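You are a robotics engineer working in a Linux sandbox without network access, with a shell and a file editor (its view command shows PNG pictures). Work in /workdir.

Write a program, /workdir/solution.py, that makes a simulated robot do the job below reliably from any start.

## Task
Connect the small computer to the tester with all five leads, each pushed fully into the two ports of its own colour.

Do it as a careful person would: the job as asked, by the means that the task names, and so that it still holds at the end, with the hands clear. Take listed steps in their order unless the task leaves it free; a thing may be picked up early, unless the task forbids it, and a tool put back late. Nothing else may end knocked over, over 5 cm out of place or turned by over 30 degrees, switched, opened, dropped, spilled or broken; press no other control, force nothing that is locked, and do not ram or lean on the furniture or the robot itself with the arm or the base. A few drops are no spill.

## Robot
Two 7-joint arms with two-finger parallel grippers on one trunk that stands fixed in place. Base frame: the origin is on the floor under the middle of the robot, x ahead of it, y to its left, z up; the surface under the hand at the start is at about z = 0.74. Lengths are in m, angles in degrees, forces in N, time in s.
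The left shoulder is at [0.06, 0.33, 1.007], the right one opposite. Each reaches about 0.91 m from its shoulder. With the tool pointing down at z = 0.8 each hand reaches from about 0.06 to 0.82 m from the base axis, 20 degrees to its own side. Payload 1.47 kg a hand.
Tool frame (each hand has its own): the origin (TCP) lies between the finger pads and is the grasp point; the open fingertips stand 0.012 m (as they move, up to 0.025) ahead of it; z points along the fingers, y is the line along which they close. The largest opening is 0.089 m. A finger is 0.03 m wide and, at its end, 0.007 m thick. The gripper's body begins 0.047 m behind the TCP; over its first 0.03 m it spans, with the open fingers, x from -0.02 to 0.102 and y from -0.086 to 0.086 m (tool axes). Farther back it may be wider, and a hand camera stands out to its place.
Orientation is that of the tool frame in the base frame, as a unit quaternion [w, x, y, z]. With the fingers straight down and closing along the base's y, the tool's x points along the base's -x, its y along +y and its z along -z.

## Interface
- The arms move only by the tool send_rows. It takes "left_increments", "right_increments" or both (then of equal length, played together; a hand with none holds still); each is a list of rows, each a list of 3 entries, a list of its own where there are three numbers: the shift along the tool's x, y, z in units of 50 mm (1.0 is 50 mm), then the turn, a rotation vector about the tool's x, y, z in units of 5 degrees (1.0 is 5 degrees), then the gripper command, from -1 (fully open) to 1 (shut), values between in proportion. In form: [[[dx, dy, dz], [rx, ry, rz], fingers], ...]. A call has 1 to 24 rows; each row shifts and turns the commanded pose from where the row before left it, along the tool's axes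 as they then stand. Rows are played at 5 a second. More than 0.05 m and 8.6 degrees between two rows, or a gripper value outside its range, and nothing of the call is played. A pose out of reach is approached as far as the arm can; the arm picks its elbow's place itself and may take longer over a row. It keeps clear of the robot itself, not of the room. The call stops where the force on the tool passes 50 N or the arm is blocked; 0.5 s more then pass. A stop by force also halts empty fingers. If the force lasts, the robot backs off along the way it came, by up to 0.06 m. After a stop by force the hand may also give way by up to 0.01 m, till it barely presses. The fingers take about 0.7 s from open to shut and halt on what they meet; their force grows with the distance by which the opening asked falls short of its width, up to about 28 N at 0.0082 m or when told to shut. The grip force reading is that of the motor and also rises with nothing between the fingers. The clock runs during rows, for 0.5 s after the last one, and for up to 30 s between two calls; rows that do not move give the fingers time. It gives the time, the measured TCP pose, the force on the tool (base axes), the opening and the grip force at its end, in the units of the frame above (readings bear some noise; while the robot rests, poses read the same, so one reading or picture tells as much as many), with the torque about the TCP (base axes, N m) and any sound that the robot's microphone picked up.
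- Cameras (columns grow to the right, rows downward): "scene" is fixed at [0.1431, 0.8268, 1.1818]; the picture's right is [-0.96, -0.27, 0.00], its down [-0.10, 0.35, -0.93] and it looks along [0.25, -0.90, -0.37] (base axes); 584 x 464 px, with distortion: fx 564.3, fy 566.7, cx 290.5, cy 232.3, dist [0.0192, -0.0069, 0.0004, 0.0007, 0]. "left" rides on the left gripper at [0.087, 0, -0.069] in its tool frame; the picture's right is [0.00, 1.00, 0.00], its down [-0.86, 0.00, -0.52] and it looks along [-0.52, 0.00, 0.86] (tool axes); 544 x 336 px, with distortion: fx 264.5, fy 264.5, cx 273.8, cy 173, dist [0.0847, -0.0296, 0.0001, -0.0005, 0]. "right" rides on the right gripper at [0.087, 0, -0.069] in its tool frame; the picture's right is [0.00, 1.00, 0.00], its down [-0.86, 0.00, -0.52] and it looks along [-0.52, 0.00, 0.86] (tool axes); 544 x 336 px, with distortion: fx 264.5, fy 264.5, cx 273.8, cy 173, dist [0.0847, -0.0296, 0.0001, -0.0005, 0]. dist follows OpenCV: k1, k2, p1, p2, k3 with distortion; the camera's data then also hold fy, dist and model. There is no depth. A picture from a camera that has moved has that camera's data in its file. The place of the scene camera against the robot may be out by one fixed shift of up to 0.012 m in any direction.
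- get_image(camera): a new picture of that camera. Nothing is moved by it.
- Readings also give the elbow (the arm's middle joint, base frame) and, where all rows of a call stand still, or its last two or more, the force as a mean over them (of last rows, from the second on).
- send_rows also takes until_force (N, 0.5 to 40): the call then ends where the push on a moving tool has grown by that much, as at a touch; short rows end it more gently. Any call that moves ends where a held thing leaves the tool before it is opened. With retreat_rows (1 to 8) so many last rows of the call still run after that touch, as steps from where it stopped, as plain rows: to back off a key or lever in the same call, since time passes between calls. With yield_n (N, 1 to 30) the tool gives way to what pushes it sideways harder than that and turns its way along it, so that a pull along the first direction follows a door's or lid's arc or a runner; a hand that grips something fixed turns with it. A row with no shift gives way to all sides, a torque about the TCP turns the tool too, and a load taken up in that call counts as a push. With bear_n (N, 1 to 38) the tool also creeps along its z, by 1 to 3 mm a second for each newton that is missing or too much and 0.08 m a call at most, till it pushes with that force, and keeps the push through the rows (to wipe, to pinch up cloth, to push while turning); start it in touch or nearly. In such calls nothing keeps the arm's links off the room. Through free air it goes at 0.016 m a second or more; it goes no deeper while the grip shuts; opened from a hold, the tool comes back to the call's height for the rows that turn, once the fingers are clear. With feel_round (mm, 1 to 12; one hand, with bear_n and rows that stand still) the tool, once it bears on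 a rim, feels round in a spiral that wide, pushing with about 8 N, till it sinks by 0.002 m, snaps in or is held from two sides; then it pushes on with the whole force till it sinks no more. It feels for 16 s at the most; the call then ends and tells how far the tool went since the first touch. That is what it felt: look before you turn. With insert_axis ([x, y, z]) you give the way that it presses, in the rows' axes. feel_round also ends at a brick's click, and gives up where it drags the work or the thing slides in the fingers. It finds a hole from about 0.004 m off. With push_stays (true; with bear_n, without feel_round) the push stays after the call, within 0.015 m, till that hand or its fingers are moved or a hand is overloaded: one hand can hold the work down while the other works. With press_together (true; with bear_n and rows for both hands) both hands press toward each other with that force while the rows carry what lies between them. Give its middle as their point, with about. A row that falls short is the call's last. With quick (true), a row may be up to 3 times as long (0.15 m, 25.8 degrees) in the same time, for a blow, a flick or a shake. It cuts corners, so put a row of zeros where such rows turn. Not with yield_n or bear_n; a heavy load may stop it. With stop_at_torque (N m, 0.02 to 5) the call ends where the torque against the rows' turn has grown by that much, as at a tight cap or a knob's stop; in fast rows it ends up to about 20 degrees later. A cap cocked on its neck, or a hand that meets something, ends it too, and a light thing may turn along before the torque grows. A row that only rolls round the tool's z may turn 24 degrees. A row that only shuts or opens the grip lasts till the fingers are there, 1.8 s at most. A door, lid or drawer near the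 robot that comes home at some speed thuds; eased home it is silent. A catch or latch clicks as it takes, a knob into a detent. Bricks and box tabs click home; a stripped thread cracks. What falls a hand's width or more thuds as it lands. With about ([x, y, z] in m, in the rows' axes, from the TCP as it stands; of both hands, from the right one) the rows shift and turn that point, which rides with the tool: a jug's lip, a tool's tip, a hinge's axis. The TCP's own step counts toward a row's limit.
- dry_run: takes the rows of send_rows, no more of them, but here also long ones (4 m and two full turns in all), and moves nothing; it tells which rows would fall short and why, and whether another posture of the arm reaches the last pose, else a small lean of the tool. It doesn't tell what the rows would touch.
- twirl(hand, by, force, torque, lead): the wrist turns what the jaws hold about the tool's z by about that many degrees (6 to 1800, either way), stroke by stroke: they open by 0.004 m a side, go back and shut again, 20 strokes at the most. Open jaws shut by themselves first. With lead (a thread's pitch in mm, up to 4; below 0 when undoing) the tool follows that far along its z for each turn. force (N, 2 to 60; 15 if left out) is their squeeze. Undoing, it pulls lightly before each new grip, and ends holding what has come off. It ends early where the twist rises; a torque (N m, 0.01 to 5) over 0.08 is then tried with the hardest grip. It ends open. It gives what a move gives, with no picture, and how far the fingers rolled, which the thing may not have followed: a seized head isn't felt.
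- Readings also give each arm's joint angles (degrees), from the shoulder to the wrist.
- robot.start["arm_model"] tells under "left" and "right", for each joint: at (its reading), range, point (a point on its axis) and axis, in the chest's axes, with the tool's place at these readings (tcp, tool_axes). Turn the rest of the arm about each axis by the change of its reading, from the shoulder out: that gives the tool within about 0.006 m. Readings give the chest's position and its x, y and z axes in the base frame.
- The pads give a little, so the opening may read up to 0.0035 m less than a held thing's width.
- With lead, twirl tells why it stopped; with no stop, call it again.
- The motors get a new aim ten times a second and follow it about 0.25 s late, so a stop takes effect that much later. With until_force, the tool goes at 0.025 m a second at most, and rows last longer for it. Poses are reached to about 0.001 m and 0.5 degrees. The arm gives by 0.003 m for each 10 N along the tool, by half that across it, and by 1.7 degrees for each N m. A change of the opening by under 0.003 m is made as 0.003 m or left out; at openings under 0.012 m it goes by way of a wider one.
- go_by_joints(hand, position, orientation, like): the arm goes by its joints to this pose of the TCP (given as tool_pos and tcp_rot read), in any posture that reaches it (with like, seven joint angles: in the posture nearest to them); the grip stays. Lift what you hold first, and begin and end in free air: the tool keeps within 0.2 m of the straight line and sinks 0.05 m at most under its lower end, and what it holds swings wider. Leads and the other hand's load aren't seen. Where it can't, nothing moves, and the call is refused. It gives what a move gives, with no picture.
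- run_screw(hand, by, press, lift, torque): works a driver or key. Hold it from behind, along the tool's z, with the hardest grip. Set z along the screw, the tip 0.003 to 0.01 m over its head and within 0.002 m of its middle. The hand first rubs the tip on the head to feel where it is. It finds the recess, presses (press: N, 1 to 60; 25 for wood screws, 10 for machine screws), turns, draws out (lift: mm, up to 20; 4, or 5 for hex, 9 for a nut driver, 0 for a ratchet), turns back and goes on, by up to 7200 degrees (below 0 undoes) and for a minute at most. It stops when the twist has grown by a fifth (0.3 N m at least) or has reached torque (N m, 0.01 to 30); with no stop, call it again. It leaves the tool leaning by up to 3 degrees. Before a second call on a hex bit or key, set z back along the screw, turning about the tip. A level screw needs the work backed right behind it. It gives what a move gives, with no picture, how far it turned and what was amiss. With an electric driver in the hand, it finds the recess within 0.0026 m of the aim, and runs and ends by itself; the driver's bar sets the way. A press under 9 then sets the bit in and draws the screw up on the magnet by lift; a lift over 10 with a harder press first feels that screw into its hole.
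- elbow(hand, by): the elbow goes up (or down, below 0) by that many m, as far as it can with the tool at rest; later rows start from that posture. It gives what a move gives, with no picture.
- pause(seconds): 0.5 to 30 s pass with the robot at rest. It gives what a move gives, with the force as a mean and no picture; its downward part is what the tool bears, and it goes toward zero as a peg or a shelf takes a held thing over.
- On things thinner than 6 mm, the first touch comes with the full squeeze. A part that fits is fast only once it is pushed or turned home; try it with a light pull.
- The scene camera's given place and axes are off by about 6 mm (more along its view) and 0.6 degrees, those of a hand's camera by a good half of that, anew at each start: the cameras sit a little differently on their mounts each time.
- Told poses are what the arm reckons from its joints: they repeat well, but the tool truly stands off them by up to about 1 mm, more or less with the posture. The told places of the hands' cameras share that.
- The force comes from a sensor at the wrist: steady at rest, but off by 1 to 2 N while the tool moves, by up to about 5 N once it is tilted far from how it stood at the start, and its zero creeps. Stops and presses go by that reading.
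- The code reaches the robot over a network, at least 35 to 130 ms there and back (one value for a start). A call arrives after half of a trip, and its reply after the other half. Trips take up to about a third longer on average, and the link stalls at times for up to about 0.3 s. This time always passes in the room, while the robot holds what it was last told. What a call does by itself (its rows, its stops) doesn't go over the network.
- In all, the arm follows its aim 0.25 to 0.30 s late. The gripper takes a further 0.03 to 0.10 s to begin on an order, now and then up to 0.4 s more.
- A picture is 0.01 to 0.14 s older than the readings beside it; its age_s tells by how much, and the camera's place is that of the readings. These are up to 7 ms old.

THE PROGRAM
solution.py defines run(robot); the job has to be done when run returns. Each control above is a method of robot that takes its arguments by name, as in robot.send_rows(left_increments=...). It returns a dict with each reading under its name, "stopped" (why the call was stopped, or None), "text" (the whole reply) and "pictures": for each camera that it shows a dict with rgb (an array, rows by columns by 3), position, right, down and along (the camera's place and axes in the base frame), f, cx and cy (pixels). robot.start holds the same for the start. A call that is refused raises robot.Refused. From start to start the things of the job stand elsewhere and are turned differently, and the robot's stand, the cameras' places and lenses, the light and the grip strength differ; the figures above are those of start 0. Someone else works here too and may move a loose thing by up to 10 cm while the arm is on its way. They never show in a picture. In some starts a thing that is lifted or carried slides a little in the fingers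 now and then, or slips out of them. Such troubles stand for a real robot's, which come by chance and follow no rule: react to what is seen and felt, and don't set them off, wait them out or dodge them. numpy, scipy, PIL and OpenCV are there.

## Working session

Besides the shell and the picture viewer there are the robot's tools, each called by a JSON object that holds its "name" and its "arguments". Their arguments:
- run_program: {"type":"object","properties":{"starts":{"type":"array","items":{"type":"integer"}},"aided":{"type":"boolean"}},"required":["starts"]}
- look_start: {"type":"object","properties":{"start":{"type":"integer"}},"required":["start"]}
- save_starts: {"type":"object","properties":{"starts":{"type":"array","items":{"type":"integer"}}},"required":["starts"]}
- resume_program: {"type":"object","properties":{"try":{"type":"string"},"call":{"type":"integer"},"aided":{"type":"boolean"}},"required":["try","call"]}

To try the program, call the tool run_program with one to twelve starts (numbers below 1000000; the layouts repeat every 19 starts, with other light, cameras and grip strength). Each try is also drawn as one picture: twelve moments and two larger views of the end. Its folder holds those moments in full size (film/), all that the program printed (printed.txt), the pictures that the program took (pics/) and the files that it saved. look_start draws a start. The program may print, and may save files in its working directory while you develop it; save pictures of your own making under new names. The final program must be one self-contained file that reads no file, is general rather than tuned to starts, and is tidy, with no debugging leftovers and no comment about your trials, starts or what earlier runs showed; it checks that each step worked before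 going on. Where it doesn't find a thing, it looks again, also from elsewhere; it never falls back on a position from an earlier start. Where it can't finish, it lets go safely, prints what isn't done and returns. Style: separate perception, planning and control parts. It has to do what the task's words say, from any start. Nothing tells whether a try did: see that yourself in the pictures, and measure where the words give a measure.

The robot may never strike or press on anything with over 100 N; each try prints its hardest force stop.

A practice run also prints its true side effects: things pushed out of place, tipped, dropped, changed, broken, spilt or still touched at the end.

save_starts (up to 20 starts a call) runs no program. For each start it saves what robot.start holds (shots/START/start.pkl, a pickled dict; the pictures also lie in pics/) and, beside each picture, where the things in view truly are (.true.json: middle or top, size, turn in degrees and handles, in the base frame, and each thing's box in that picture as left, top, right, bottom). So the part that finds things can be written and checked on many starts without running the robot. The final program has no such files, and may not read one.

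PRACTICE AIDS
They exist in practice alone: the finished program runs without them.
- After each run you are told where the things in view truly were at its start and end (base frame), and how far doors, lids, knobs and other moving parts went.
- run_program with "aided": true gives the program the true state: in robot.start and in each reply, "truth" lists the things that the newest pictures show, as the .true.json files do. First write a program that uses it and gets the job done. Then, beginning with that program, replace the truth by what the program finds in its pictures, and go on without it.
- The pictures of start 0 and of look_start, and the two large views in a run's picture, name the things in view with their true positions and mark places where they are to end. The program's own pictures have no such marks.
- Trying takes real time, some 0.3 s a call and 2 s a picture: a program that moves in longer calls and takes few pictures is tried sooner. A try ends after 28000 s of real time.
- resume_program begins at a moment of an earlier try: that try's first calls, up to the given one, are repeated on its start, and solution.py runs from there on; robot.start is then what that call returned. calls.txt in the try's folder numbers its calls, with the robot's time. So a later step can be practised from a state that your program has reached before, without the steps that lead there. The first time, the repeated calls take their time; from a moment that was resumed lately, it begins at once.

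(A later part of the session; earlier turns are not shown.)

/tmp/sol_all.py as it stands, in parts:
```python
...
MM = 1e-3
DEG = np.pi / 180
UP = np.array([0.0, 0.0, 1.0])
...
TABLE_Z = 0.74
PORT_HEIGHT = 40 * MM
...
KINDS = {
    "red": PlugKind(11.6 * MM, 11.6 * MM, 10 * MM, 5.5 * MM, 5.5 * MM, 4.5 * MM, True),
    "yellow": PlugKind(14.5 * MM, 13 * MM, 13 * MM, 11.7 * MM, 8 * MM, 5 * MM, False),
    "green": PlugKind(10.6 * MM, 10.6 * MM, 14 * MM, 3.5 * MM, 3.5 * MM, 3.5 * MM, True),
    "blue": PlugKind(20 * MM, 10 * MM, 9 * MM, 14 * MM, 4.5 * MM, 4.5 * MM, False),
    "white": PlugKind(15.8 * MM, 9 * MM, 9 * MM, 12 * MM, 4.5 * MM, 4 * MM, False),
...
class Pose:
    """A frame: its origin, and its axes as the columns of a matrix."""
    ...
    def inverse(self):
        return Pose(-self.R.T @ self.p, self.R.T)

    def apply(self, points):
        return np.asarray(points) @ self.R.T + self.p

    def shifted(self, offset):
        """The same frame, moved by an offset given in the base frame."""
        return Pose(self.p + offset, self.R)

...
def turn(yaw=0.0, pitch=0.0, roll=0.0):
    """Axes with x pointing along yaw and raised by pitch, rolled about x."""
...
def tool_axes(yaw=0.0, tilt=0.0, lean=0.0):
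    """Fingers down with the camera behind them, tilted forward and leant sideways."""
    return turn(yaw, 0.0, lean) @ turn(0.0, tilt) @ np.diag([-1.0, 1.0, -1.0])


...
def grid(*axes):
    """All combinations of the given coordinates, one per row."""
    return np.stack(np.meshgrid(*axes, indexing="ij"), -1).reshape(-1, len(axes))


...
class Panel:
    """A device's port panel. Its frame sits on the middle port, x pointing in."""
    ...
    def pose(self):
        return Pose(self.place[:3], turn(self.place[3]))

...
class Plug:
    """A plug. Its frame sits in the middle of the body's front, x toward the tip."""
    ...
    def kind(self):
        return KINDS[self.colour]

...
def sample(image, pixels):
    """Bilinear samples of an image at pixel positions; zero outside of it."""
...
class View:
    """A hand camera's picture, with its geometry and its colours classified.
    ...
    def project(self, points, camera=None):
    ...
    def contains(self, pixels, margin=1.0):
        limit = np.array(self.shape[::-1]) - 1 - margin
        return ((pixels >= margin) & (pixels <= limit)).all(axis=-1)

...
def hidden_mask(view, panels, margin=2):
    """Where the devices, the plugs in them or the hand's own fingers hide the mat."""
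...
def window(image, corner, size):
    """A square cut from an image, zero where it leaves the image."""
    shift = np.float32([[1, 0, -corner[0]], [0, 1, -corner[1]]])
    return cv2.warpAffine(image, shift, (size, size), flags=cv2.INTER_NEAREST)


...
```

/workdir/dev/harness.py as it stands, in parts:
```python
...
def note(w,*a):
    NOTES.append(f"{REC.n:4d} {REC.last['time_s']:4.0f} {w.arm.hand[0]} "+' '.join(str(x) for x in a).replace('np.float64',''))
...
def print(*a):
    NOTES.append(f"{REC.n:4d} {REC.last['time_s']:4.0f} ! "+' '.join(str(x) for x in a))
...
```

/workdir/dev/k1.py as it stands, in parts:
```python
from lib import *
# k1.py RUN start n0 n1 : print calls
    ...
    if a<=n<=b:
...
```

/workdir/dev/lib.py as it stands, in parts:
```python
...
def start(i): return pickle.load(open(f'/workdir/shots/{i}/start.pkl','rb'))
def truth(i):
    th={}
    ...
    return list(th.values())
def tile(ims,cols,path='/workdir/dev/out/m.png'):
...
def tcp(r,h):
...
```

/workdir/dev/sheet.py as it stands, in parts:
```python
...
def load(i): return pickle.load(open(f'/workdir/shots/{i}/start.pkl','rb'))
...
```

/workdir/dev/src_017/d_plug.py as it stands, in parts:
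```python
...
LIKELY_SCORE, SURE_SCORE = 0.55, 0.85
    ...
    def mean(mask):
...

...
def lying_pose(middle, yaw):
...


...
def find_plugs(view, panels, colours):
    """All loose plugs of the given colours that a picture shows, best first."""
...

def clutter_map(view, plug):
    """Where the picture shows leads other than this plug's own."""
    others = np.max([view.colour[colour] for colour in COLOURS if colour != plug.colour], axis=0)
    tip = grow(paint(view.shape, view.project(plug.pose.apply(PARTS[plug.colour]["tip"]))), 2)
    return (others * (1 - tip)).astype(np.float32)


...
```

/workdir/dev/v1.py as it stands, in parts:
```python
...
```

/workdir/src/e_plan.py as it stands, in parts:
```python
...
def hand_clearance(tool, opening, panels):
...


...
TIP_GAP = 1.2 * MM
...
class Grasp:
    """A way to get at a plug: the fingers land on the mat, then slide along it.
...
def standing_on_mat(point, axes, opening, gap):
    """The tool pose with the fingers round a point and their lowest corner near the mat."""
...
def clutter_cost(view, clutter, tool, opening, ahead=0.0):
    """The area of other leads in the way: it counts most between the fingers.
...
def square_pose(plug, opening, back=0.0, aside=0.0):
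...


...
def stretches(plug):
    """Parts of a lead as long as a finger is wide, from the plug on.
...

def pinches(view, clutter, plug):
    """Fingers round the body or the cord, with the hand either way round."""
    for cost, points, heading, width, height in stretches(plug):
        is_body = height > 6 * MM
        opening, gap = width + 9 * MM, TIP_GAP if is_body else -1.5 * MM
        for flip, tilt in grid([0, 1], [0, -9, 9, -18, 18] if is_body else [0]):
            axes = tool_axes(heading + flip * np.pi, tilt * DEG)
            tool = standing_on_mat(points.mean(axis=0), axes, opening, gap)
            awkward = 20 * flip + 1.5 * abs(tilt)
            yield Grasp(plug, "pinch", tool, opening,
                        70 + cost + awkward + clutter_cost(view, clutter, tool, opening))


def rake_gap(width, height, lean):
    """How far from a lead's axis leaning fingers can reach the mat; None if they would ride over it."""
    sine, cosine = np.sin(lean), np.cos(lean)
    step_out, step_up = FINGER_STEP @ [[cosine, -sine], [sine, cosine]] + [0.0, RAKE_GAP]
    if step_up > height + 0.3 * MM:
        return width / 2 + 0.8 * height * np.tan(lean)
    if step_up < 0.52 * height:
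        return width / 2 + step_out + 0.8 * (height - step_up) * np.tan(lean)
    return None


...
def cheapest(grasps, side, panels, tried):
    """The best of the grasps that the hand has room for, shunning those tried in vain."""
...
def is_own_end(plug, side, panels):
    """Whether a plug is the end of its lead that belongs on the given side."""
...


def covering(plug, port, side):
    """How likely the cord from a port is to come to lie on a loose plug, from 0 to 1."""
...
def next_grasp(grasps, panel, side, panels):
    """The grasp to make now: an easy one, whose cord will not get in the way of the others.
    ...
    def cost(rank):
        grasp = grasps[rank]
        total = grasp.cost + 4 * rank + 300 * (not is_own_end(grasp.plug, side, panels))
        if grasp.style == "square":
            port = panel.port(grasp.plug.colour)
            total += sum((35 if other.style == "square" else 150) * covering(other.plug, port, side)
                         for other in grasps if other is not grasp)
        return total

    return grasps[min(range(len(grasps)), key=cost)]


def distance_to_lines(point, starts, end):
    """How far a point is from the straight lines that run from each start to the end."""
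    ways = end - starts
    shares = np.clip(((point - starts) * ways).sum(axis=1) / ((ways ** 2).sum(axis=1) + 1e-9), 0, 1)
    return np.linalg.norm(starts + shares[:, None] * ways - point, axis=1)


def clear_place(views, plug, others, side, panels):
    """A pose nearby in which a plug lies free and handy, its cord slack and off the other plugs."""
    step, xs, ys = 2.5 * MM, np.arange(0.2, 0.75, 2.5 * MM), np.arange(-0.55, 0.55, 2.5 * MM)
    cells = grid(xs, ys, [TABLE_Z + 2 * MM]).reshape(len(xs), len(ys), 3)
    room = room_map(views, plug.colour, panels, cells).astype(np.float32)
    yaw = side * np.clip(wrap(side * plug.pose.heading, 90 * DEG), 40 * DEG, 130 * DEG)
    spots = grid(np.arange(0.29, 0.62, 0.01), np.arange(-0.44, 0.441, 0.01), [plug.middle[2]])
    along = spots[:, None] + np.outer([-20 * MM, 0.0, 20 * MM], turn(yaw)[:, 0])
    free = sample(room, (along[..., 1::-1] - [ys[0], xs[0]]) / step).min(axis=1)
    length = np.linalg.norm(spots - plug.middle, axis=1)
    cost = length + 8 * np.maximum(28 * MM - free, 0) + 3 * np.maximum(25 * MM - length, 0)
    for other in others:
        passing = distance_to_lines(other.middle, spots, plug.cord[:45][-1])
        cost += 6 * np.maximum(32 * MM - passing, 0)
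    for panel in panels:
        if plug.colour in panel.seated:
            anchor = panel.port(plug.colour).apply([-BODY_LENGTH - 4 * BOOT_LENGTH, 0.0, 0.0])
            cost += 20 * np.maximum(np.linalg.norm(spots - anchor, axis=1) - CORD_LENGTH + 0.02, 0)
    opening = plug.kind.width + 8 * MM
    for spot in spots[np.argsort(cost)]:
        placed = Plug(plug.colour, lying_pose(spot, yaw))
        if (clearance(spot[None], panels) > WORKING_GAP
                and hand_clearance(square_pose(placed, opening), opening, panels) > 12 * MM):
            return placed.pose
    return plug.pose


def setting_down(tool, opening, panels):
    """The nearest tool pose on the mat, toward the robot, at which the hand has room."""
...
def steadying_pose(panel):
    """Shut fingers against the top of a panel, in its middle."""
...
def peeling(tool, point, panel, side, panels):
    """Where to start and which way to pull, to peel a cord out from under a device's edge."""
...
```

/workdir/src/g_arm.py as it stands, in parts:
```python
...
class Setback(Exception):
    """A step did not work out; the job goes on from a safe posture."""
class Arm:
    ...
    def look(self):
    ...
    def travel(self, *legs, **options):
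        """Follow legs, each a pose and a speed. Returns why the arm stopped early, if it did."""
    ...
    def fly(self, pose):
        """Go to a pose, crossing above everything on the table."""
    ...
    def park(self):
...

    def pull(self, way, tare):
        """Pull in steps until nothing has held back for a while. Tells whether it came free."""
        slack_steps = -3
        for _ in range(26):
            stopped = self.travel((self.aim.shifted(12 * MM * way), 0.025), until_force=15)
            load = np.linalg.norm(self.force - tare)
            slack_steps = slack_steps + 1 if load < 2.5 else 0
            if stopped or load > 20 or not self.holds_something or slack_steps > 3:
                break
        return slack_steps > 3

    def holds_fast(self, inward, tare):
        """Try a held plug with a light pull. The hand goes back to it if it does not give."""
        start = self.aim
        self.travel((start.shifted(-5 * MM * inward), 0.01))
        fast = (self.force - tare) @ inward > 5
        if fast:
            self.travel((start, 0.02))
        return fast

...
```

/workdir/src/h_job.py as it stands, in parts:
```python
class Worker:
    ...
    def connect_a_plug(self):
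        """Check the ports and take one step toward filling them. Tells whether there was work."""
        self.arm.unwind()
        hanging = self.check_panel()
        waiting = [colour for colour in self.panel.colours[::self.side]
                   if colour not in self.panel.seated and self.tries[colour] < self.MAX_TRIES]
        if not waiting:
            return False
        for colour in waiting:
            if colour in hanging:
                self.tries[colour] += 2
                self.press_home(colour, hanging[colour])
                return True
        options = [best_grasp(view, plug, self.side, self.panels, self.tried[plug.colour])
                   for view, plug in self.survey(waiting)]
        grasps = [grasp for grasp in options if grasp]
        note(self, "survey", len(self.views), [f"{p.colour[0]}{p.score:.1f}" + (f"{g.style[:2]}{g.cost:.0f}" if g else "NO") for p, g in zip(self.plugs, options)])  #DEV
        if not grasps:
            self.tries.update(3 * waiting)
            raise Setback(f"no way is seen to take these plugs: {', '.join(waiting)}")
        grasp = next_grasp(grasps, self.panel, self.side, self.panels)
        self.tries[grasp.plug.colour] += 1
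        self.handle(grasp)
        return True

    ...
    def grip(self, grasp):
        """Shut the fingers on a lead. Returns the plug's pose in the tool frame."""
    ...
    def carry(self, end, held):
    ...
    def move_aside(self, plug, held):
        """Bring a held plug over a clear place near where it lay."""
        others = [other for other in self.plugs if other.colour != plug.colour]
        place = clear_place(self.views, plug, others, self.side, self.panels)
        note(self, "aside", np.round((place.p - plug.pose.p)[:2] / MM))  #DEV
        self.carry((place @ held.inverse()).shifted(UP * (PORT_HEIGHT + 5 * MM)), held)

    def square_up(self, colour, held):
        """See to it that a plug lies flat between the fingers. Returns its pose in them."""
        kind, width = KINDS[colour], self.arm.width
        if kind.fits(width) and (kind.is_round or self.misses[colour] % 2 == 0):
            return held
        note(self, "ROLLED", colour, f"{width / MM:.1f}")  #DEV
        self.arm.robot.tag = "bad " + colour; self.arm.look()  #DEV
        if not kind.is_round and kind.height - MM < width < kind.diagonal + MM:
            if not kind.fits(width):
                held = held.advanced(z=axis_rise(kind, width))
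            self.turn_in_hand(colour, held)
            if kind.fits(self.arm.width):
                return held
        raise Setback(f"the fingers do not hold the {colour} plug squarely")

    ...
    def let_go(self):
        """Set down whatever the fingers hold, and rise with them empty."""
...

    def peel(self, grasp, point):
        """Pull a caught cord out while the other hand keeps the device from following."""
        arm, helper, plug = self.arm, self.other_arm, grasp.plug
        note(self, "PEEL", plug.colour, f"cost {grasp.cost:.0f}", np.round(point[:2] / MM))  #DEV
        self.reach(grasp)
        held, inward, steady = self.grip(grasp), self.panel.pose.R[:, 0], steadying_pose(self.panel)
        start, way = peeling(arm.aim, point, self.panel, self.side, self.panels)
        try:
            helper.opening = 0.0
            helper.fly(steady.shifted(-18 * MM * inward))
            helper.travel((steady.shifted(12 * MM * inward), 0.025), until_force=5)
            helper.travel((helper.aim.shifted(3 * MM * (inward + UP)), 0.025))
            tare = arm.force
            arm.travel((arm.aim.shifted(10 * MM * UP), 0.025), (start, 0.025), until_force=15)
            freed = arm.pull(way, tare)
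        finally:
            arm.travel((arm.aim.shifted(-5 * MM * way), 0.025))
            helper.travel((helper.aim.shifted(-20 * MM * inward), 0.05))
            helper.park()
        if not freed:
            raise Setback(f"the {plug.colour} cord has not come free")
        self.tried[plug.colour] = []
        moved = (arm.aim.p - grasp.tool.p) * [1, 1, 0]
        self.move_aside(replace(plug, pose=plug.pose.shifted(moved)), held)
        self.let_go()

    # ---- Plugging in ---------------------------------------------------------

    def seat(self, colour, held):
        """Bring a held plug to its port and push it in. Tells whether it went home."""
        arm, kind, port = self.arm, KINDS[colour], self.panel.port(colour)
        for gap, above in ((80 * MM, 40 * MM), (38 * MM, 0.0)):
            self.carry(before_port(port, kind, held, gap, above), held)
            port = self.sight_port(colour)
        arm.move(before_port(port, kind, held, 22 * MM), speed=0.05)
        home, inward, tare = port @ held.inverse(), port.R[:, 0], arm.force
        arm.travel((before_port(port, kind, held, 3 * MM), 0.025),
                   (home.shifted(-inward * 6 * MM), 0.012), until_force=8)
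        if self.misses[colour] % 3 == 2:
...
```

View /workdir/dev/out/m.png

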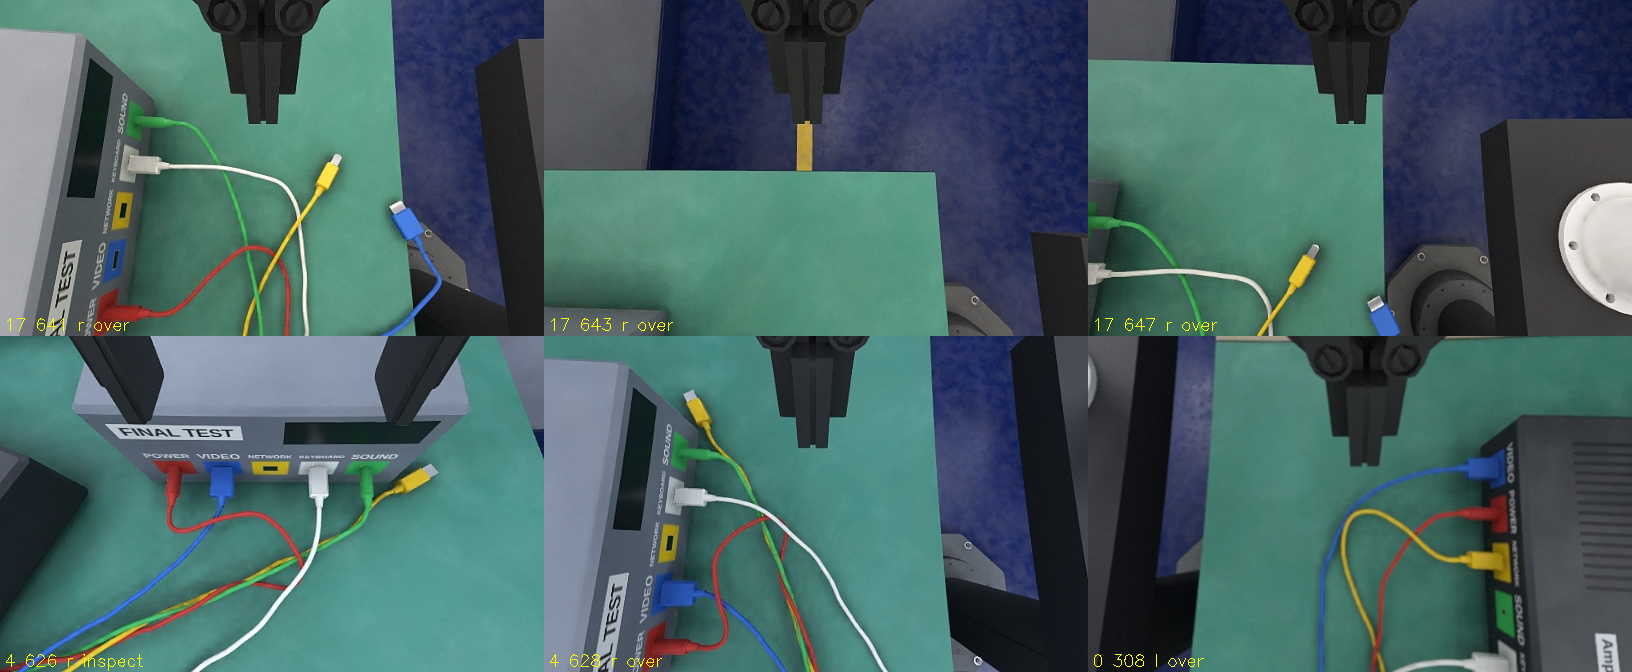

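```bash
cd /workdir/dev; python k1.py 017 0 26 122 | awk '{print}' | grep -E "^[0-9]+ r" | sed -E "s/ send [0-9]+ (\{[^}]*\})? t[0-9]+//; s/yaw[-0-9]+ z \[[^]]*\]//; s/T \[[^]]*\]//; s/\.[0-9] / /g; s/\.[0-9]?\]/]/g; s/\. / /g; s/ +/ /g; s/\[ /[/g" | cut -c1-62 | awk 'NR%2==1 || /stop/' | tr '\n' ';'; python v1.py 017 3 0:15 0:38 0:86 0:88 0:90 0:124
```

```text
27 r [536 -317 799] F [5 0 -5] w10 ;29 r [518 -319 816 ] F [3 2 -1] w11 ;31 r [501 -322 829] F [6 5 -5] w10 ;32 r [490 -328 838] F [-0 0 -0] w0 stopped in row 4 (;33 r [494 -327 835] F [-0 0 0 ] w0 ;37 r [393 -199 939] F [0 -0 0] w0 ;41 r [456 -343 918] F [-0 0 -0] w20 ;43 r [482 -319 787] F [0 0 0] w20 ;44 r [485 -316 770] F [-0 0 1] w20 stopped in row 7 (;45 r [484 -316 770] F [-0 0 0] w11 ;50 r [484 -287 801] F [3 0 -4] w11 ;52 r [466 -291 814] F [8 1 -9] w11 ;54 r [448 -295 830] F [8 1 -8] w11 ;56 r [429 -299 844] F [9 2 -9] w11 ;58 r [412 -303 858] F [10 3 -10 ] w11 ;60 r [392 -307 873] F [10 3 -9] w11 ;62 r [373 -311 888] F [9 3 -8] w11 ;64 r [355 -315 902] F [10 2 -8] w10 ;66 r [337 -319 917] F [8 2 -7] w10 ;68 r [319 -323 932] F [9 2 -8 ] w10 ;70 r [300 -327 946] F [9 2 -7] w10 ;72 r [282 -330 960] F [9 2 -8] w10 ;74 r [263 -334 974] F [9 2 -8] w10 ;76 r [257 -336 980] F [6 1 -5] w10 ;80 r [256 -337 778] F [-0 -0 0] w10 ;82 r [252 -341 911] F [-0 0 0] w30 ;84 r [364 -228 932] F [-0 -0 0] w0 ;87 r [370 -417 939] F [0 -0 0] w0 ;91 r [329 -288 939] F [0 -0 0] w0 ;95 r [284 -335 833] F [0 0 0 ] w12 ;97 r [284 -335 768] F [-0 -0 1] w12 stopped in row 6 (;102 r [340 -313 862] F [-0 0 -0] w2 ;104 r [350 -308 897] F [-0 0 -0] w2 ;106 r [331 -313 912] F [0 0 -0] w2 ;108 r [313 -317 928] F [0 0 -0] w2 ;110 r [298 -321 940] F [11 2 -8] w1 ;112 r [279 -325 955] F [11 2 -8] w1 ;114 r [260 -329 970] F [11 2 -8] w1 ;116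 r [242 -333 984] F [13 3 -10] w1 ;118 r [225 -337 997] F [18 4 -14] w1 ;122 r [224 -337 882] F [0 0 -0] w1 ;
```

View /workdir/dev/out/m.png

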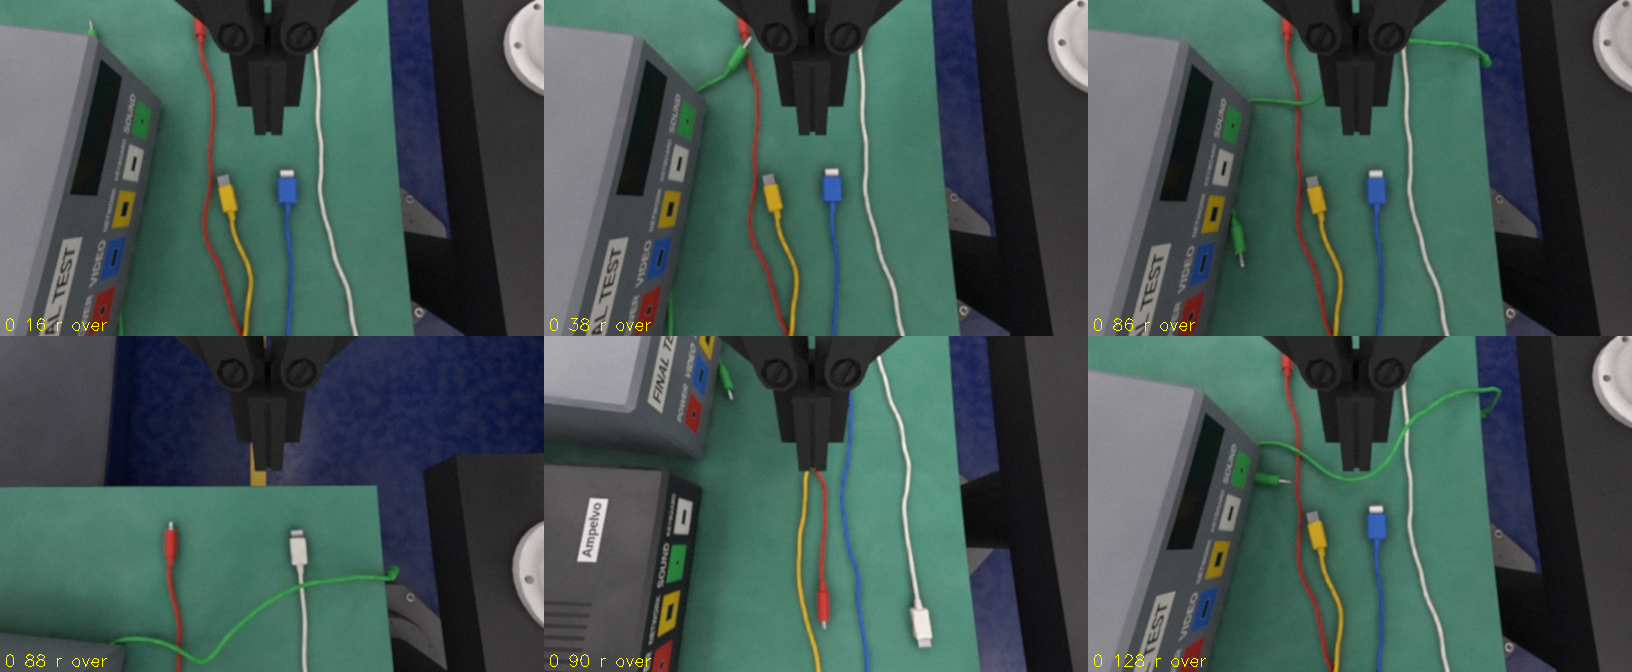

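```bash
cd /workdir/dev; python - <<'E'
from lib import *
ims=[]
L=[e for e in pickle.load(open('../runs/017_start0/log.pkl','rb'))]
S=[e for e in L if e['tag']=='state'][0]; P=Panel(*S['panels'][1])
c=P.pose.apply([0,-0.115,-0.04])
for e in L:
    if 'picture' in e and e['cam']=='right' and (e['tag']=='cal' or e['n'] in (357,358,356)):
        v=View(e['picture'],S['mounts'][1]); q=v.project(c)
        if v.contains(q,10):
            im=window((255*(np.asarray(e['picture']['rgb'])/255)**0.6).astype(np.uint8),np.round(q).astype(int)-45,90)[::-1,::-1]; ims.append(cv2.resize(im,(330,330),interpolation=cv2.INTER_CUBIC))
ims=ims[:3]
im=cv2.imread('../start0/pics/000_scene.png')[...,::-1]; j=json.load(open('../start0/pics/000_scene.json')); 
f=sorted(glob.glob('../runs/017_start0/film/*'))
im=cv2.imread(f[3])[...,::-1]; print(im.shape,f[3])
s=start(0); v=View(s['pictures']['scene'],np.zeros(6)); q=v.project(P.pose.apply([0,-0.05,-0.04]))
ims.append(cv2.resize(window((255*(np.asarray(s['pictures']['scene']['rgb'])/255)**.6).astype(np.uint8),np.round(q).astype(int)-45,90),(330,330),interpolation=cv2.INTER_CUBIC))
tile(ims,4)
print([t for t in truth(0) if t['name'] in('tester','small computer')]); print([t for t in truth(2) if t['name'] in('tester','small computer')])
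print(sorted({t['name'] for i in range(19) for t in truth(i)}))
E
```

```text
(400, 640, 3) ../runs/017_start0/film/03_116s.png
[{'name': 'tester', 'centre': [0.618, -0.155, 0.8], 'size': [0.25, 0.18, 0.12], 'yaw': -96.0, 'tilt': 0, 'foot_top_z': [0.74, 0.861], 'box': [-18, 142, 154, 282]}]
[{'name': 'tester', 'centre': [0.575, -0.203, 0.8], 'size': [0.25, 0.18, 0.12], 'yaw': -92.0, 'tilt': 0, 'foot_top_z': [0.74, 0.86], 'box': [-18, 139, 171, 266]}]
['blue video lead', 'blue video plug', 'green sound lead', 'green sound plug', 'red power lead', 'red power plug', 'small computer', 'tester', 'white keyboard lead', 'white keyboard plug', 'yellow network lead', 'yellow network plug']
```

View /workdir/dev/out/m.png

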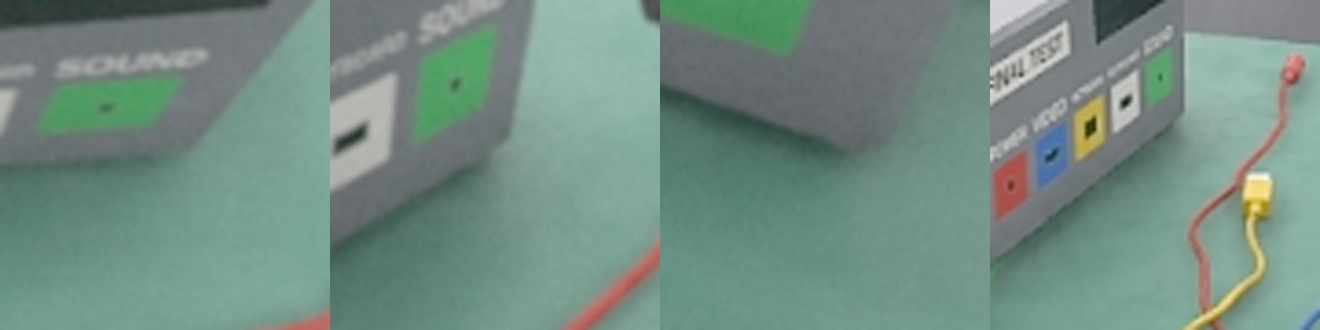

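```bash
cd /workdir/dev; grep -E " r survey" ../runs/017_start4/notes.txt | head -3 | cut -c1-110; for s in 1 6 13; do n=$(grep PEEL ../runs/017_start$s/notes.txt | awk '{print $1}'); python - <<E
from lib import *
C=[c for c in pickle.load(open('../runs/017_start$s/calls.pkl','rb')) if $n<c[0]<$n+45 and c[2].get('until_force')==15]
h='left' if 'left_increments' in C[0][2] else 'right'
print($s,[int(np.linalg.norm(c[3][h+'_force'])) for c in C],tcp(C[-1][3],h).p)
E
done; python - <<'E'
from lib import *
for st in (0,1,3,4,6,11,12,13,14,15,16,17):
    L=pickle.load(open(f'../runs/017_start{st}/log.pkl','rb')); S=[e for e in L if e['tag']=='state'][0]; P=[Panel(*p) for p in S['panels']]
    xs,ys=np.arange(.1,.6,.0025),np.arange(-.7,.7,.005); cells=grid(xs,ys,[TABLE_Z]).reshape(len(xs),len(ys),3); out=[]
    for cam,m in zip(('left','right'),S['mounts']):
        mat=np.zeros(cells.shape[:2]); seen=mat.copy()
        for e in [e for e in L if e['tag']=='over' and e['cam']==cam][:2]:
            v=View(e['picture'],m,0.0); q=v.project(cells); sh=v.contains(q,2)&(sample(hidden_mask(v,P),q)==0); seen+=sh; mat+=sh*sample(v.mat.astype(np.float32),q)
        share=mat.sum(1)/(seen.sum(1)+1); out.append(xs[np.argmax(share>.35)]); sy=mat[xs>out[-1]+.02].sum(0)/(seen[xs>out[-1]+.02].sum(0)+1); out.append(ys[sy>.5][-1 if cam=='left' else 0])
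    print(st,np.round(out,3),'faces',np.round([p.place[0] for p in P],3),np.round([p.place[1] for p in P],2))
E
```

```text
 493  726 r survey 2 ['r1.0sq0', 'b1.1sq0', 'y1.0ra106', 'w1.1sq0', 'g1.0ra85']
 527  774 r survey 2 ['r1.0sq0', 'y1.0ra106', 'w1.1sq0', 'g1.1ra85']
 562  838 r survey 2 ['y1.0ra106', 'w1.1sq0', 'g1.1sq0']
1 [0, 0, 0, 0, 0, 0, 0, 0] [ 0.38 -0.38  0.84]
6 [0, 7, 2, 2, 1, 2, 2, 4, 5, 1, 1, 0, 0] [0.3  0.21 0.92]
13 [1, 4, 0, 0, 0, 0] [ 0.44 -0.34  0.84]
0 [ 0.25  0.39  0.25 -0.42] faces [0.55 0.53] [ 0.13 -0.15]
1 [ 0.2   0.34  0.2  -0.47] faces [0.47 0.48] [ 0.08 -0.21]
3 [ 0.2   0.34  0.2  -0.47] faces [0.49 0.5 ] [ 0.07 -0.22]
4 [ 0.3   0.34  0.3  -0.47] faces [0.58 0.57] [ 0.1 -0.2]
6 [ 0.2   0.34  0.2  -0.47] faces [0.49 0.49] [ 0.07 -0.22]
11 [ 0.2   0.34  0.2  -0.47] faces [0.48 0.48] [ 0.07 -0.22]
12 [ 0.3   0.23  0.3  -0.57] faces [0.58 0.58] [-0.04 -0.32]
13 [ 0.25  0.39  0.25 -0.42] faces [0.55 0.53] [ 0.12 -0.16]
14 [ 0.2   0.29  0.2  -0.53] faces [0.48 0.49] [ 0.   -0.27]
15 [ 0.4   0.34  0.4  -0.47] faces [0.67 0.68] [ 0.06 -0.22]
16 [ 0.2   0.34  0.2  -0.48] faces [0.48 0.49] [ 0.07 -0.22]
17 [ 0.3   0.28  0.3  -0.53] faces [0.59 0.58] [-0.   -0.27]
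```

```bash
cd /workdir; python - <<'E'
def sub(p,old,new):
    s=open(p).read(); assert s.count(old)==1,(p,old,s.count(old)); open(p,'w').write(s.replace(old,new))
def between(p,a,b,new):
    s=open(p).read(); i=s.index(a); j=s.index(b,i); open(p,'w').write(s[:i]+new+s[j:])

# ---- perception
sub('src/d_plug.py','''def clutter_map(view, plug):''','''def find_stretches(views, colour, panels):
    """Straight stretches of a cord on the mat, wherever they lie: their middles and headings."""
    cell, (x, y) = 1.25 * MM, np.mean([panel.place[:2] for panel in panels], axis=0)
    xs, ys = np.arange(x - 0.3, x + 0.1, cell), np.arange(y - 0.45, y + 0.45, cell)
    cells = grid(xs, ys, [TABLE_Z + KINDS[colour].cord / 2]).reshape(len(xs), len(ys), 3)
    own, mat = np.ones(cells.shape[:2], np.float32), np.zeros(cells.shape[:2], np.float32)
    for view in views:
        pixels = view.project(cells)
        shown = view.contains(pixels, 2) & (sample(hidden_mask(view, panels), pixels) == 0)
        own = np.minimum(own, np.where(shown, sample(view.colour[colour].astype(np.float32), pixels), 1))
        mat = np.maximum(mat, np.where(shown, sample(view.mat.astype(np.float32), pixels), -1))
        own[shown & (own == 1)] = 0.99
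    own = np.where(own < 1, own, 0) * (cv2.blur(mat, (31, 31)) > 0.55)
    headings, lines = np.arange(0, 180, 10) * DEG, []
    for heading in headings:
        reach = np.round(13 * np.array([np.sin(heading), np.cos(heading)])).astype(int)
        kernel = cv2.line(np.zeros((27, 27), np.float32), tuple(13 - reach), tuple(13 + reach), 1)
        lines.append(cv2.filter2D(cv2.blur(own, (3, 3)), -1, kernel / kernel.sum()))
    best = np.max(lines, axis=0)
    peaks = (best > 0.4) & (best == cv2.dilate(best, np.ones((9, 9), np.uint8)))
    return list(zip(cells[peaks], headings[np.argmax(lines, axis=0)[peaks]]))


def clutter_map(view, plug):''')

# ---- planning
p='src/e_plan.py'
between(p,'def pinches(view','def rake_gap','''def pinches(view, clutter, plug, parts=None):
    """Fingers round the body or the cord, with the hand either way round."""
    for cost, points, heading, width, height in parts or stretches(plug):
        is_body = height > 6 * MM
        opening, gap = width + 9 * MM, TIP_GAP if is_body else -1.5 * MM
        for flip, tilt in grid([0, 1], [0, -9, 9, -18, 18] if is_body else [0]):
            axes = tool_axes(heading + flip * np.pi, tilt * DEG)
            tool = standing_on_mat(points.mean(axis=0), axes, opening, gap)
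            awkward = 20 * flip + 1.5 * abs(tilt)
            yield Grasp(plug, "pinch", tool, opening,
                        70 + cost + awkward + clutter_cost(view, clutter, tool, opening))


def tugs(views, plug, found, side):
    """Pinches anywhere on a lead's cord, the nearer to the plug the better."""
    clutters = [clutter_map(view, plug) for view in views]
    for middle, heading in found:
        k = np.argmin([np.linalg.norm(view.project(middle) - view.centre) for view in views])
        outward = heading if side > 0 else heading - np.pi
        cost = 0.4 * np.linalg.norm(middle - plug.middle) / MM
        yield from pinches(views[k], clutters[k], plug,
                           [(cost, middle[None], outward, plug.kind.cord, plug.kind.cord)])


''')
between(p,'''        if grasp.style == "square":
            port = panel.port''','''        return total''','''        if grasp.style == "square":
            port, plugged = panel.port(grasp.plug.colour), [replace(panel, seated={grasp.plug.colour})]
            for other in grasps[:rank] + grasps[rank + 1:]:
                blocked = hand_clearance(other.landing, other.opening, plugged) < 3 * MM
                total += 150 * blocked
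                total += (35 if other.style == "square" else 150) * covering(other.plug, port, side)
''')
sub(p,'''def distance_to_lines(''','''def into_working_area(points, panels):
    """The nearest points in front of the devices that are well inside the bench's edges."""
    x, y = np.mean([panel.place[:2] for panel in panels], axis=0)
    return np.clip(points, [x - 0.21, y - 0.33, -np.inf], [x - 0.05, y + 0.33, np.inf])


def tug_end(tool, plug, panels):
    """Where to take a pinched cord, to draw its plug toward the middle of the mat."""
    middle = np.mean([panel.pose.apply([-0.2, 0.0, 0.0]) for panel in panels], axis=0)
    way = (middle - plug.middle) * [1, 1, 0]
    point = into_working_area(tool.p + 0.11 * way / np.linalg.norm(way), panels)
    return setting_down(Pose(point, tool.R), 20 * MM, panels).shifted(UP * PORT_HEIGHT)


def distance_to_lines(''')
sub(p,'def clear_place(views, plug, others, side, panels):','def clear_place(views, plug, held, others, side, panels):')
sub(p,'''    spots = grid(np.arange(0.29, 0.62, 0.01), np.arange(-0.44, 0.441, 0.01), [plug.middle[2]])
''','''    spots = grid(np.arange(0.29, 0.62, 0.01), np.arange(-0.46, 0.461, 0.01), [plug.middle[2]])
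    hands = spots + (lying_pose(np.zeros(3), yaw) @ held.inverse()).p
''')
sub(p,'''    for other in others:
        passing''','''    for points in (spots, hands):
        cost += 20 * np.linalg.norm(points - into_working_area(points, panels), axis=1)
    for other in others:
        passing''')
sub(p,'''                and hand_clearance(square_pose(placed, opening), opening, panels) > 12 * MM):''','''                and hand_clearance(square_pose(placed, opening), opening, panels) > 12 * MM
                and hand_clearance(placed.pose @ held.inverse(), opening, panels) > 3 * MM):''')

# ---- arm
between('src/g_arm.py','    def pull(self','    def holds_fast','''    def pull(self, way, tare):
        """Pull in steps until nothing holds back, or something keeps on doing so.

        Tells whether the load is gone.
        """
        loads = []
        while len(loads) < 14:
            stopped = self.travel((self.aim.shifted(12 * MM * way), 0.025), until_force=15)
            loads.append(np.linalg.norm(self.force - tare))
            if stopped or loads[-1] > 20 or not self.holds_something:
                return False
            if len(loads) > 3 and min(loads[-4:]) > 6.5 or len(loads) > 6 and max(loads[-4:]) < 2.5:
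                break
        return loads[-1] < 2.5

''')

# ---- job
p='src/h_job.py'
between(p,'''        if not grasps:
            self.tries.update''','''        grasp = next_grasp(''','''        buried = [plug for plug, grasp in zip(self.plugs, options)
                  if not grasp and plug.score > SURE_SCORE and self.tries[plug.colour] < 4
                  and is_own_end(plug, self.side, self.panels)]
        if buried or not grasps:
            colour = buried[0].colour if buried else min(waiting, key=self.tries.__getitem__)
            self.tries[colour] += 2
            self.tug(colour)
            return True
''')
sub(p,'clear_place(self.views, plug, others,','clear_place(self.views, plug, held, others,')
sub(p,'''    def square_up(self''','''    def tug(self, colour):
        """Draw a plug that is out of sight or out of reach into the open by its cord."""
        found = find_stretches(self.views, colour, self.panels)
        if not found:
            raise Setback(f"the {colour} lead is not seen")
        far_port = self.panels[self.side > 0].port(colour).p
        far_end = max((middle for middle, _ in found), key=lambda p: np.linalg.norm(p - far_port))
        plug = next((plug for plug in self.plugs if plug.colour == colour),
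                    Plug(colour, lying_pose(far_end, 0.0)))
        grasp = cheapest(tugs(self.views, plug, found, self.side), self.side, self.panels,
                         self.tried[colour])
        if grasp is None:
            raise Setback(f"there is no room for the hand at the {colour} lead")
        note(self, "TUG", colour, f"cost {grasp.cost:.0f}", np.round(grasp.tool.p[:2] / MM), np.round(plug.middle[:2] / MM))  #DEV
        self.reach(grasp)
        held = self.grip(grasp)
        self.carry(tug_end(self.arm.aim, plug, self.panels), held)
        self.let_go()

    def square_up(self''')
between(p,'    def peel(self','    # ---- Plugging in','''    def peel(self, grasp, point):
        """Pull a caught cord out while the other hand keeps the device from following.

        If the cord stays hooked, that hand tips the device up a little and the cord
        is drawn out along the mat.
        """
        arm, helper, plug = self.arm, self.other_arm, grasp.plug
        note(self, "PEEL", plug.colour, f"cost {grasp.cost:.0f}", np.round(point[:2] / MM))  #DEV
        self.reach(grasp)
        held, inward, steady = self.grip(grasp), self.panel.pose.R[:, 0], steadying_pose(self.panel)
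        start, way = peeling(arm.aim, point, self.panel, self.side, self.panels)
        try:
            helper.opening = 0.0
            helper.fly(steady.shifted(-18 * MM * inward))
            helper.travel((steady.shifted(12 * MM * inward), 0.025), until_force=5)
            steady, tare = helper.aim, arm.force
            helper.travel((steady.shifted(3 * MM * (inward + UP)), 0.025))
            arm.travel((arm.aim.shifted(10 * MM * UP), 0.025), (start, 0.025), until_force=15)
            if not arm.pull(way, tare) and arm.holds_something:
                low = Pose(arm.aim.p * [1, 1, 0] + UP * (grasp.tool.p[2] + 6 * MM), arm.aim.R)
                arm.travel((low, 0.025), until_force=5)
                helper.travel((steady.shifted(11 * MM * (inward + UP)), 0.01), until_force=18)
                note(self, "TIPPED", helper.force, (helper.pose.p - steady.p) / MM)  #DEV
                self.arm.robot.tag = "tipped"; arm.look(); helper.look()  #DEV
                out = into_working_area(low.p - 0.12 * inward, self.panels)
                arm.travel((Pose(out, low.R), 0.025), until_force=12)
                note(self, "drawn", arm.force - tare, (arm.pose.p - low.p) / MM)  #DEV
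        finally:
            arm.travel((arm.aim.shifted(-5 * MM * way * [1, 1, 0]), 0.025))
            helper.travel((steady.shifted(-3 * MM * inward), 0.01), (steady.shifted(-20 * MM * inward), 0.05))
            helper.park()
        self.tried[plug.colour] = []
        if arm.holds_something:
            self.move_aside(replace(plug, pose=lying_pose(
                plug.middle + (arm.aim.p - grasp.tool.p) * [1, 1, 0], plug.pose.heading)), held)
        self.let_go()

''')
E
dev/build.sh; cd dev; cat > t7.py <<'E'
from lib import *
def load(run,st,n0,n1,cam):
    L=pickle.load(open(f'../runs/{run}_start{st}/log.pkl','rb')); S=[e for e in L if e['tag']=='state'][0]; P=[Panel(*p) for p in S['panels']]
    return [View(e['picture'],S['mounts'][cam=='right'],0.0) for e in L if e['tag']=='over' and e['cam']==cam and n0<=e['n']<=n1],P
if __name__=='__main__':
  ims=[]
  for st,n0,n1,colour,seated in ((17,638,649,'blue',{'red','white','green'}),(4,626,630,'yellow',{'red','white','green','blue'})):
    V,P=load('017',st,n0,n1,'right'); P[1].seated=seated; t=time.time()
    found=find_stretches(V,colour,P); far=P[0].port(colour).p
    pl=[p for v in V for p in find_plugs(v,P,[colour])]
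    plug=pl[0] if pl else Plug(colour,lying_pose(max((m for m,_ in found),key=lambda p:np.linalg.norm(p-far)),0))
    g=cheapest(tugs(V,plug,found,-1),-1,P,[]); print(len(V),len(found),plug.middle,g and (g.cost,g.tool.p,g.tool.heading/DEG,tug_end(g.tool,plug,P).p),time.time()-t)
    v=V[2] if st==17 else V[0]; im=np.ascontiguousarray(v.rgb.astype(np.uint8))
    for m,h in found:
        a,b=v.project([m-.012*turn(h)[:,0],m+.012*turn(h)[:,0]]).astype(int); cv2.line(im,tuple(a),tuple(b),(255,0,255),1)
    ims.append(im[::-1,::-1])
  tile(ims,2)
E
python t7.py
```

```text
5 9 [ 0.32 -0.15  0.74] (np.float64(70.0), array([ 0.32, -0.15,  0.76]), np.float64(-150.0), array([ 0.43, -0.12,  0.81])) 0.6296124458312988
2 3 [ 0.56 -0.34  0.75] (np.float64(417.03857253526525), array([ 0.46, -0.12,  0.76]), np.float64(110.0), array([ 0.4 , -0.03,  0.81])) 0.4952883720397949
```

```bash
cd /workdir && ls src dev runs && wc -l src/*.py && cat dev/build.sh && cat dev/harness.py && cat dev/n.sh
```

```text
dev:
base.py
build.sh
c1.py
e1.py
e2.py
e3.py
e4.py
e5.py
e6.py
e7.py
e8.py
e9.py
g1.py
g2.py
g3.py
g4.py
g5.py
g6.py
g7.py
g8.py
h1.py
h2.py
h3.py
harness.py
j1.py
k1.py
lib.py
mk.py
mkstate.py
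mont.py
n.sh
out
p1.py
p2.py
q1.py
q2.py
q3.py
q4.py
q5.py
q6.py
q7.py
sheet.py
src_013
src_017
t1.py
t2.py
t3.py
t4.py
t5.py
t6.py
t7.py
v1.py
v2.py
v3.py
x1.py
x2.py
x3.py
x4.py
x5.py

runs:
002_start11
003_start11
004_start11
005_start11
006_start11
007_start0
008_start0
008_start1
008_start2
008_start3
009_start10
009_start11
009_start12
009_start13
009_start15
009_start18
009_start4
009_start5
009_start6
009_start7
009_start8
009_start9
010_start11
010_start13
010_start15
010_start17
010_start3
010_start5
010_start9
011_start11
011_start15
011_start3
011_start9
012_start1
012_start11
012_start13
012_start4
012_start7
012_start9
013_start0
013_start1
013_start11
013_start13
013_start2
013_start4
014_start0
014_start1
014_start13
014_start6
015_start0
015_start1
015_start13
015_start6
016_start0
016_start1
016_start13
017_start0
017_start1
017_start11
017_start12
017_start13
017_start14
017_start15
017_start16
017_start17
017_start3
017_start4
017_start6
018_start16
019_start12
020_start11
020_start12
020_start15
020_start2

src:
a_head.py
b_view.py
c_panel.py
d_plug.py
e_plan.py
g_arm.py
h_job.py
  197 src/a_head.py
  107 src/b_view.py
  175 src/c_panel.py
  305 src/d_plug.py
  466 src/e_plan.py
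  186 src/g_arm.py
  471 src/h_job.py
 1907 total
#!/bin/bash
# build.sh [extra files]: solution = src + extras + harness
cd /workdir; cat src/*.py "$@" dev/harness.py > solution.py; python -c "import ast;ast.parse(open('/workdir/solution.py').read())"

# ---- dev harness ----
import pickle, time as _time, traceback
np.set_printoptions(precision=2,suppress=True,linewidth=170)
NOTES=[]
CAP_CALLS,CAP_TIME,CAP_REAL,T0=900,1500,2700,_time.time()
class Capped(BaseException): pass
def note(w,*a):
    NOTES.append(f"{REC.n:4d} {REC.last['time_s']:4.0f} {w.arm.hand[0]} "+' '.join(str(x) for x in a).replace('np.float64',''))
_print=print
def print(*a):
    NOTES.append(f"{REC.n:4d} {REC.last['time_s']:4.0f} ! "+' '.join(str(x) for x in a))
class Recorder:
    def __init__(s,robot):
        s._r=robot; s.start=robot.start; s.Refused=robot.Refused; s.log=[]; s.n=0; s.last=robot.start; s.tag=''; s.calls=[]
    def __getattr__(s,name):
        f=getattr(s._r,name)
        def call(**k):
            if s.n>=CAP_CALLS or s.last['time_s']>CAP_TIME or _time.time()-T0>CAP_REAL: raise Capped()
            r=f(**k); s.n+=1
            if name=='get_image':
                s.log.append(dict(n=s.n,cam=k['camera'],tag=s.tag,picture=r['pictures'][k['camera']],truth=r.get('truth'),
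                    readings={a:b for a,b in s.last.items() if a not in('pictures','truth','arm_model')}))
            else:
                s.last=r; s.calls.append((s.n,name,k,{a:b for a,b in r.items() if a not in('pictures','truth','arm_model')}))
                h=[l for l in r['text'].splitlines() if l.startswith('heard') and 'snap' not in l]
                if h: print(h)
            return r
        return call
REC=None
_run=run
def run(robot):
    global REC
    REC=Recorder(robot)
    try: _run(REC)
    except (Exception,Capped): print(traceback.format_exc()); _print(traceback.format_exc()[-600:])
    finally:
        pickle.dump(REC.log,open('log.pkl','wb')); pickle.dump(REC.calls,open('calls.pkl','wb')); open('notes.txt','w').write('\n'.join(NOTES)+'\n')
        _print(sum(' ! ' in n for n in NOTES)-1,'setbacks;',NOTES[-1][:200])
#!/bin/bash
# n.sh RUN start...: notes without routine lines
r=$1; shift
for s in "$@"; do echo "== $s"; grep -E "^ *[0-9]+ +[0-9]+ [lr!] " /workdir/runs/${r}_start$s/notes.txt | grep -vE " survey | aside | home |DO .* square cost [0-9] slide 0|pinch w|changed by as much|short [0-4]\.|calibrated 0.[7-9]${X:+|$X}" | sed -E 's/ +/ /g; s/^ ?([0-9]+) [0-9]+ /\1 /; s/the (left|right) arm fell short//; s/cost |slide 0 |at |DO //g; s/([0-9])\.[0-9]*/\1/g; s/\[ /[/g; s/ \{.*//' | cut -c1-${W:-70} | tr '\n' ';' ; echo; done
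```

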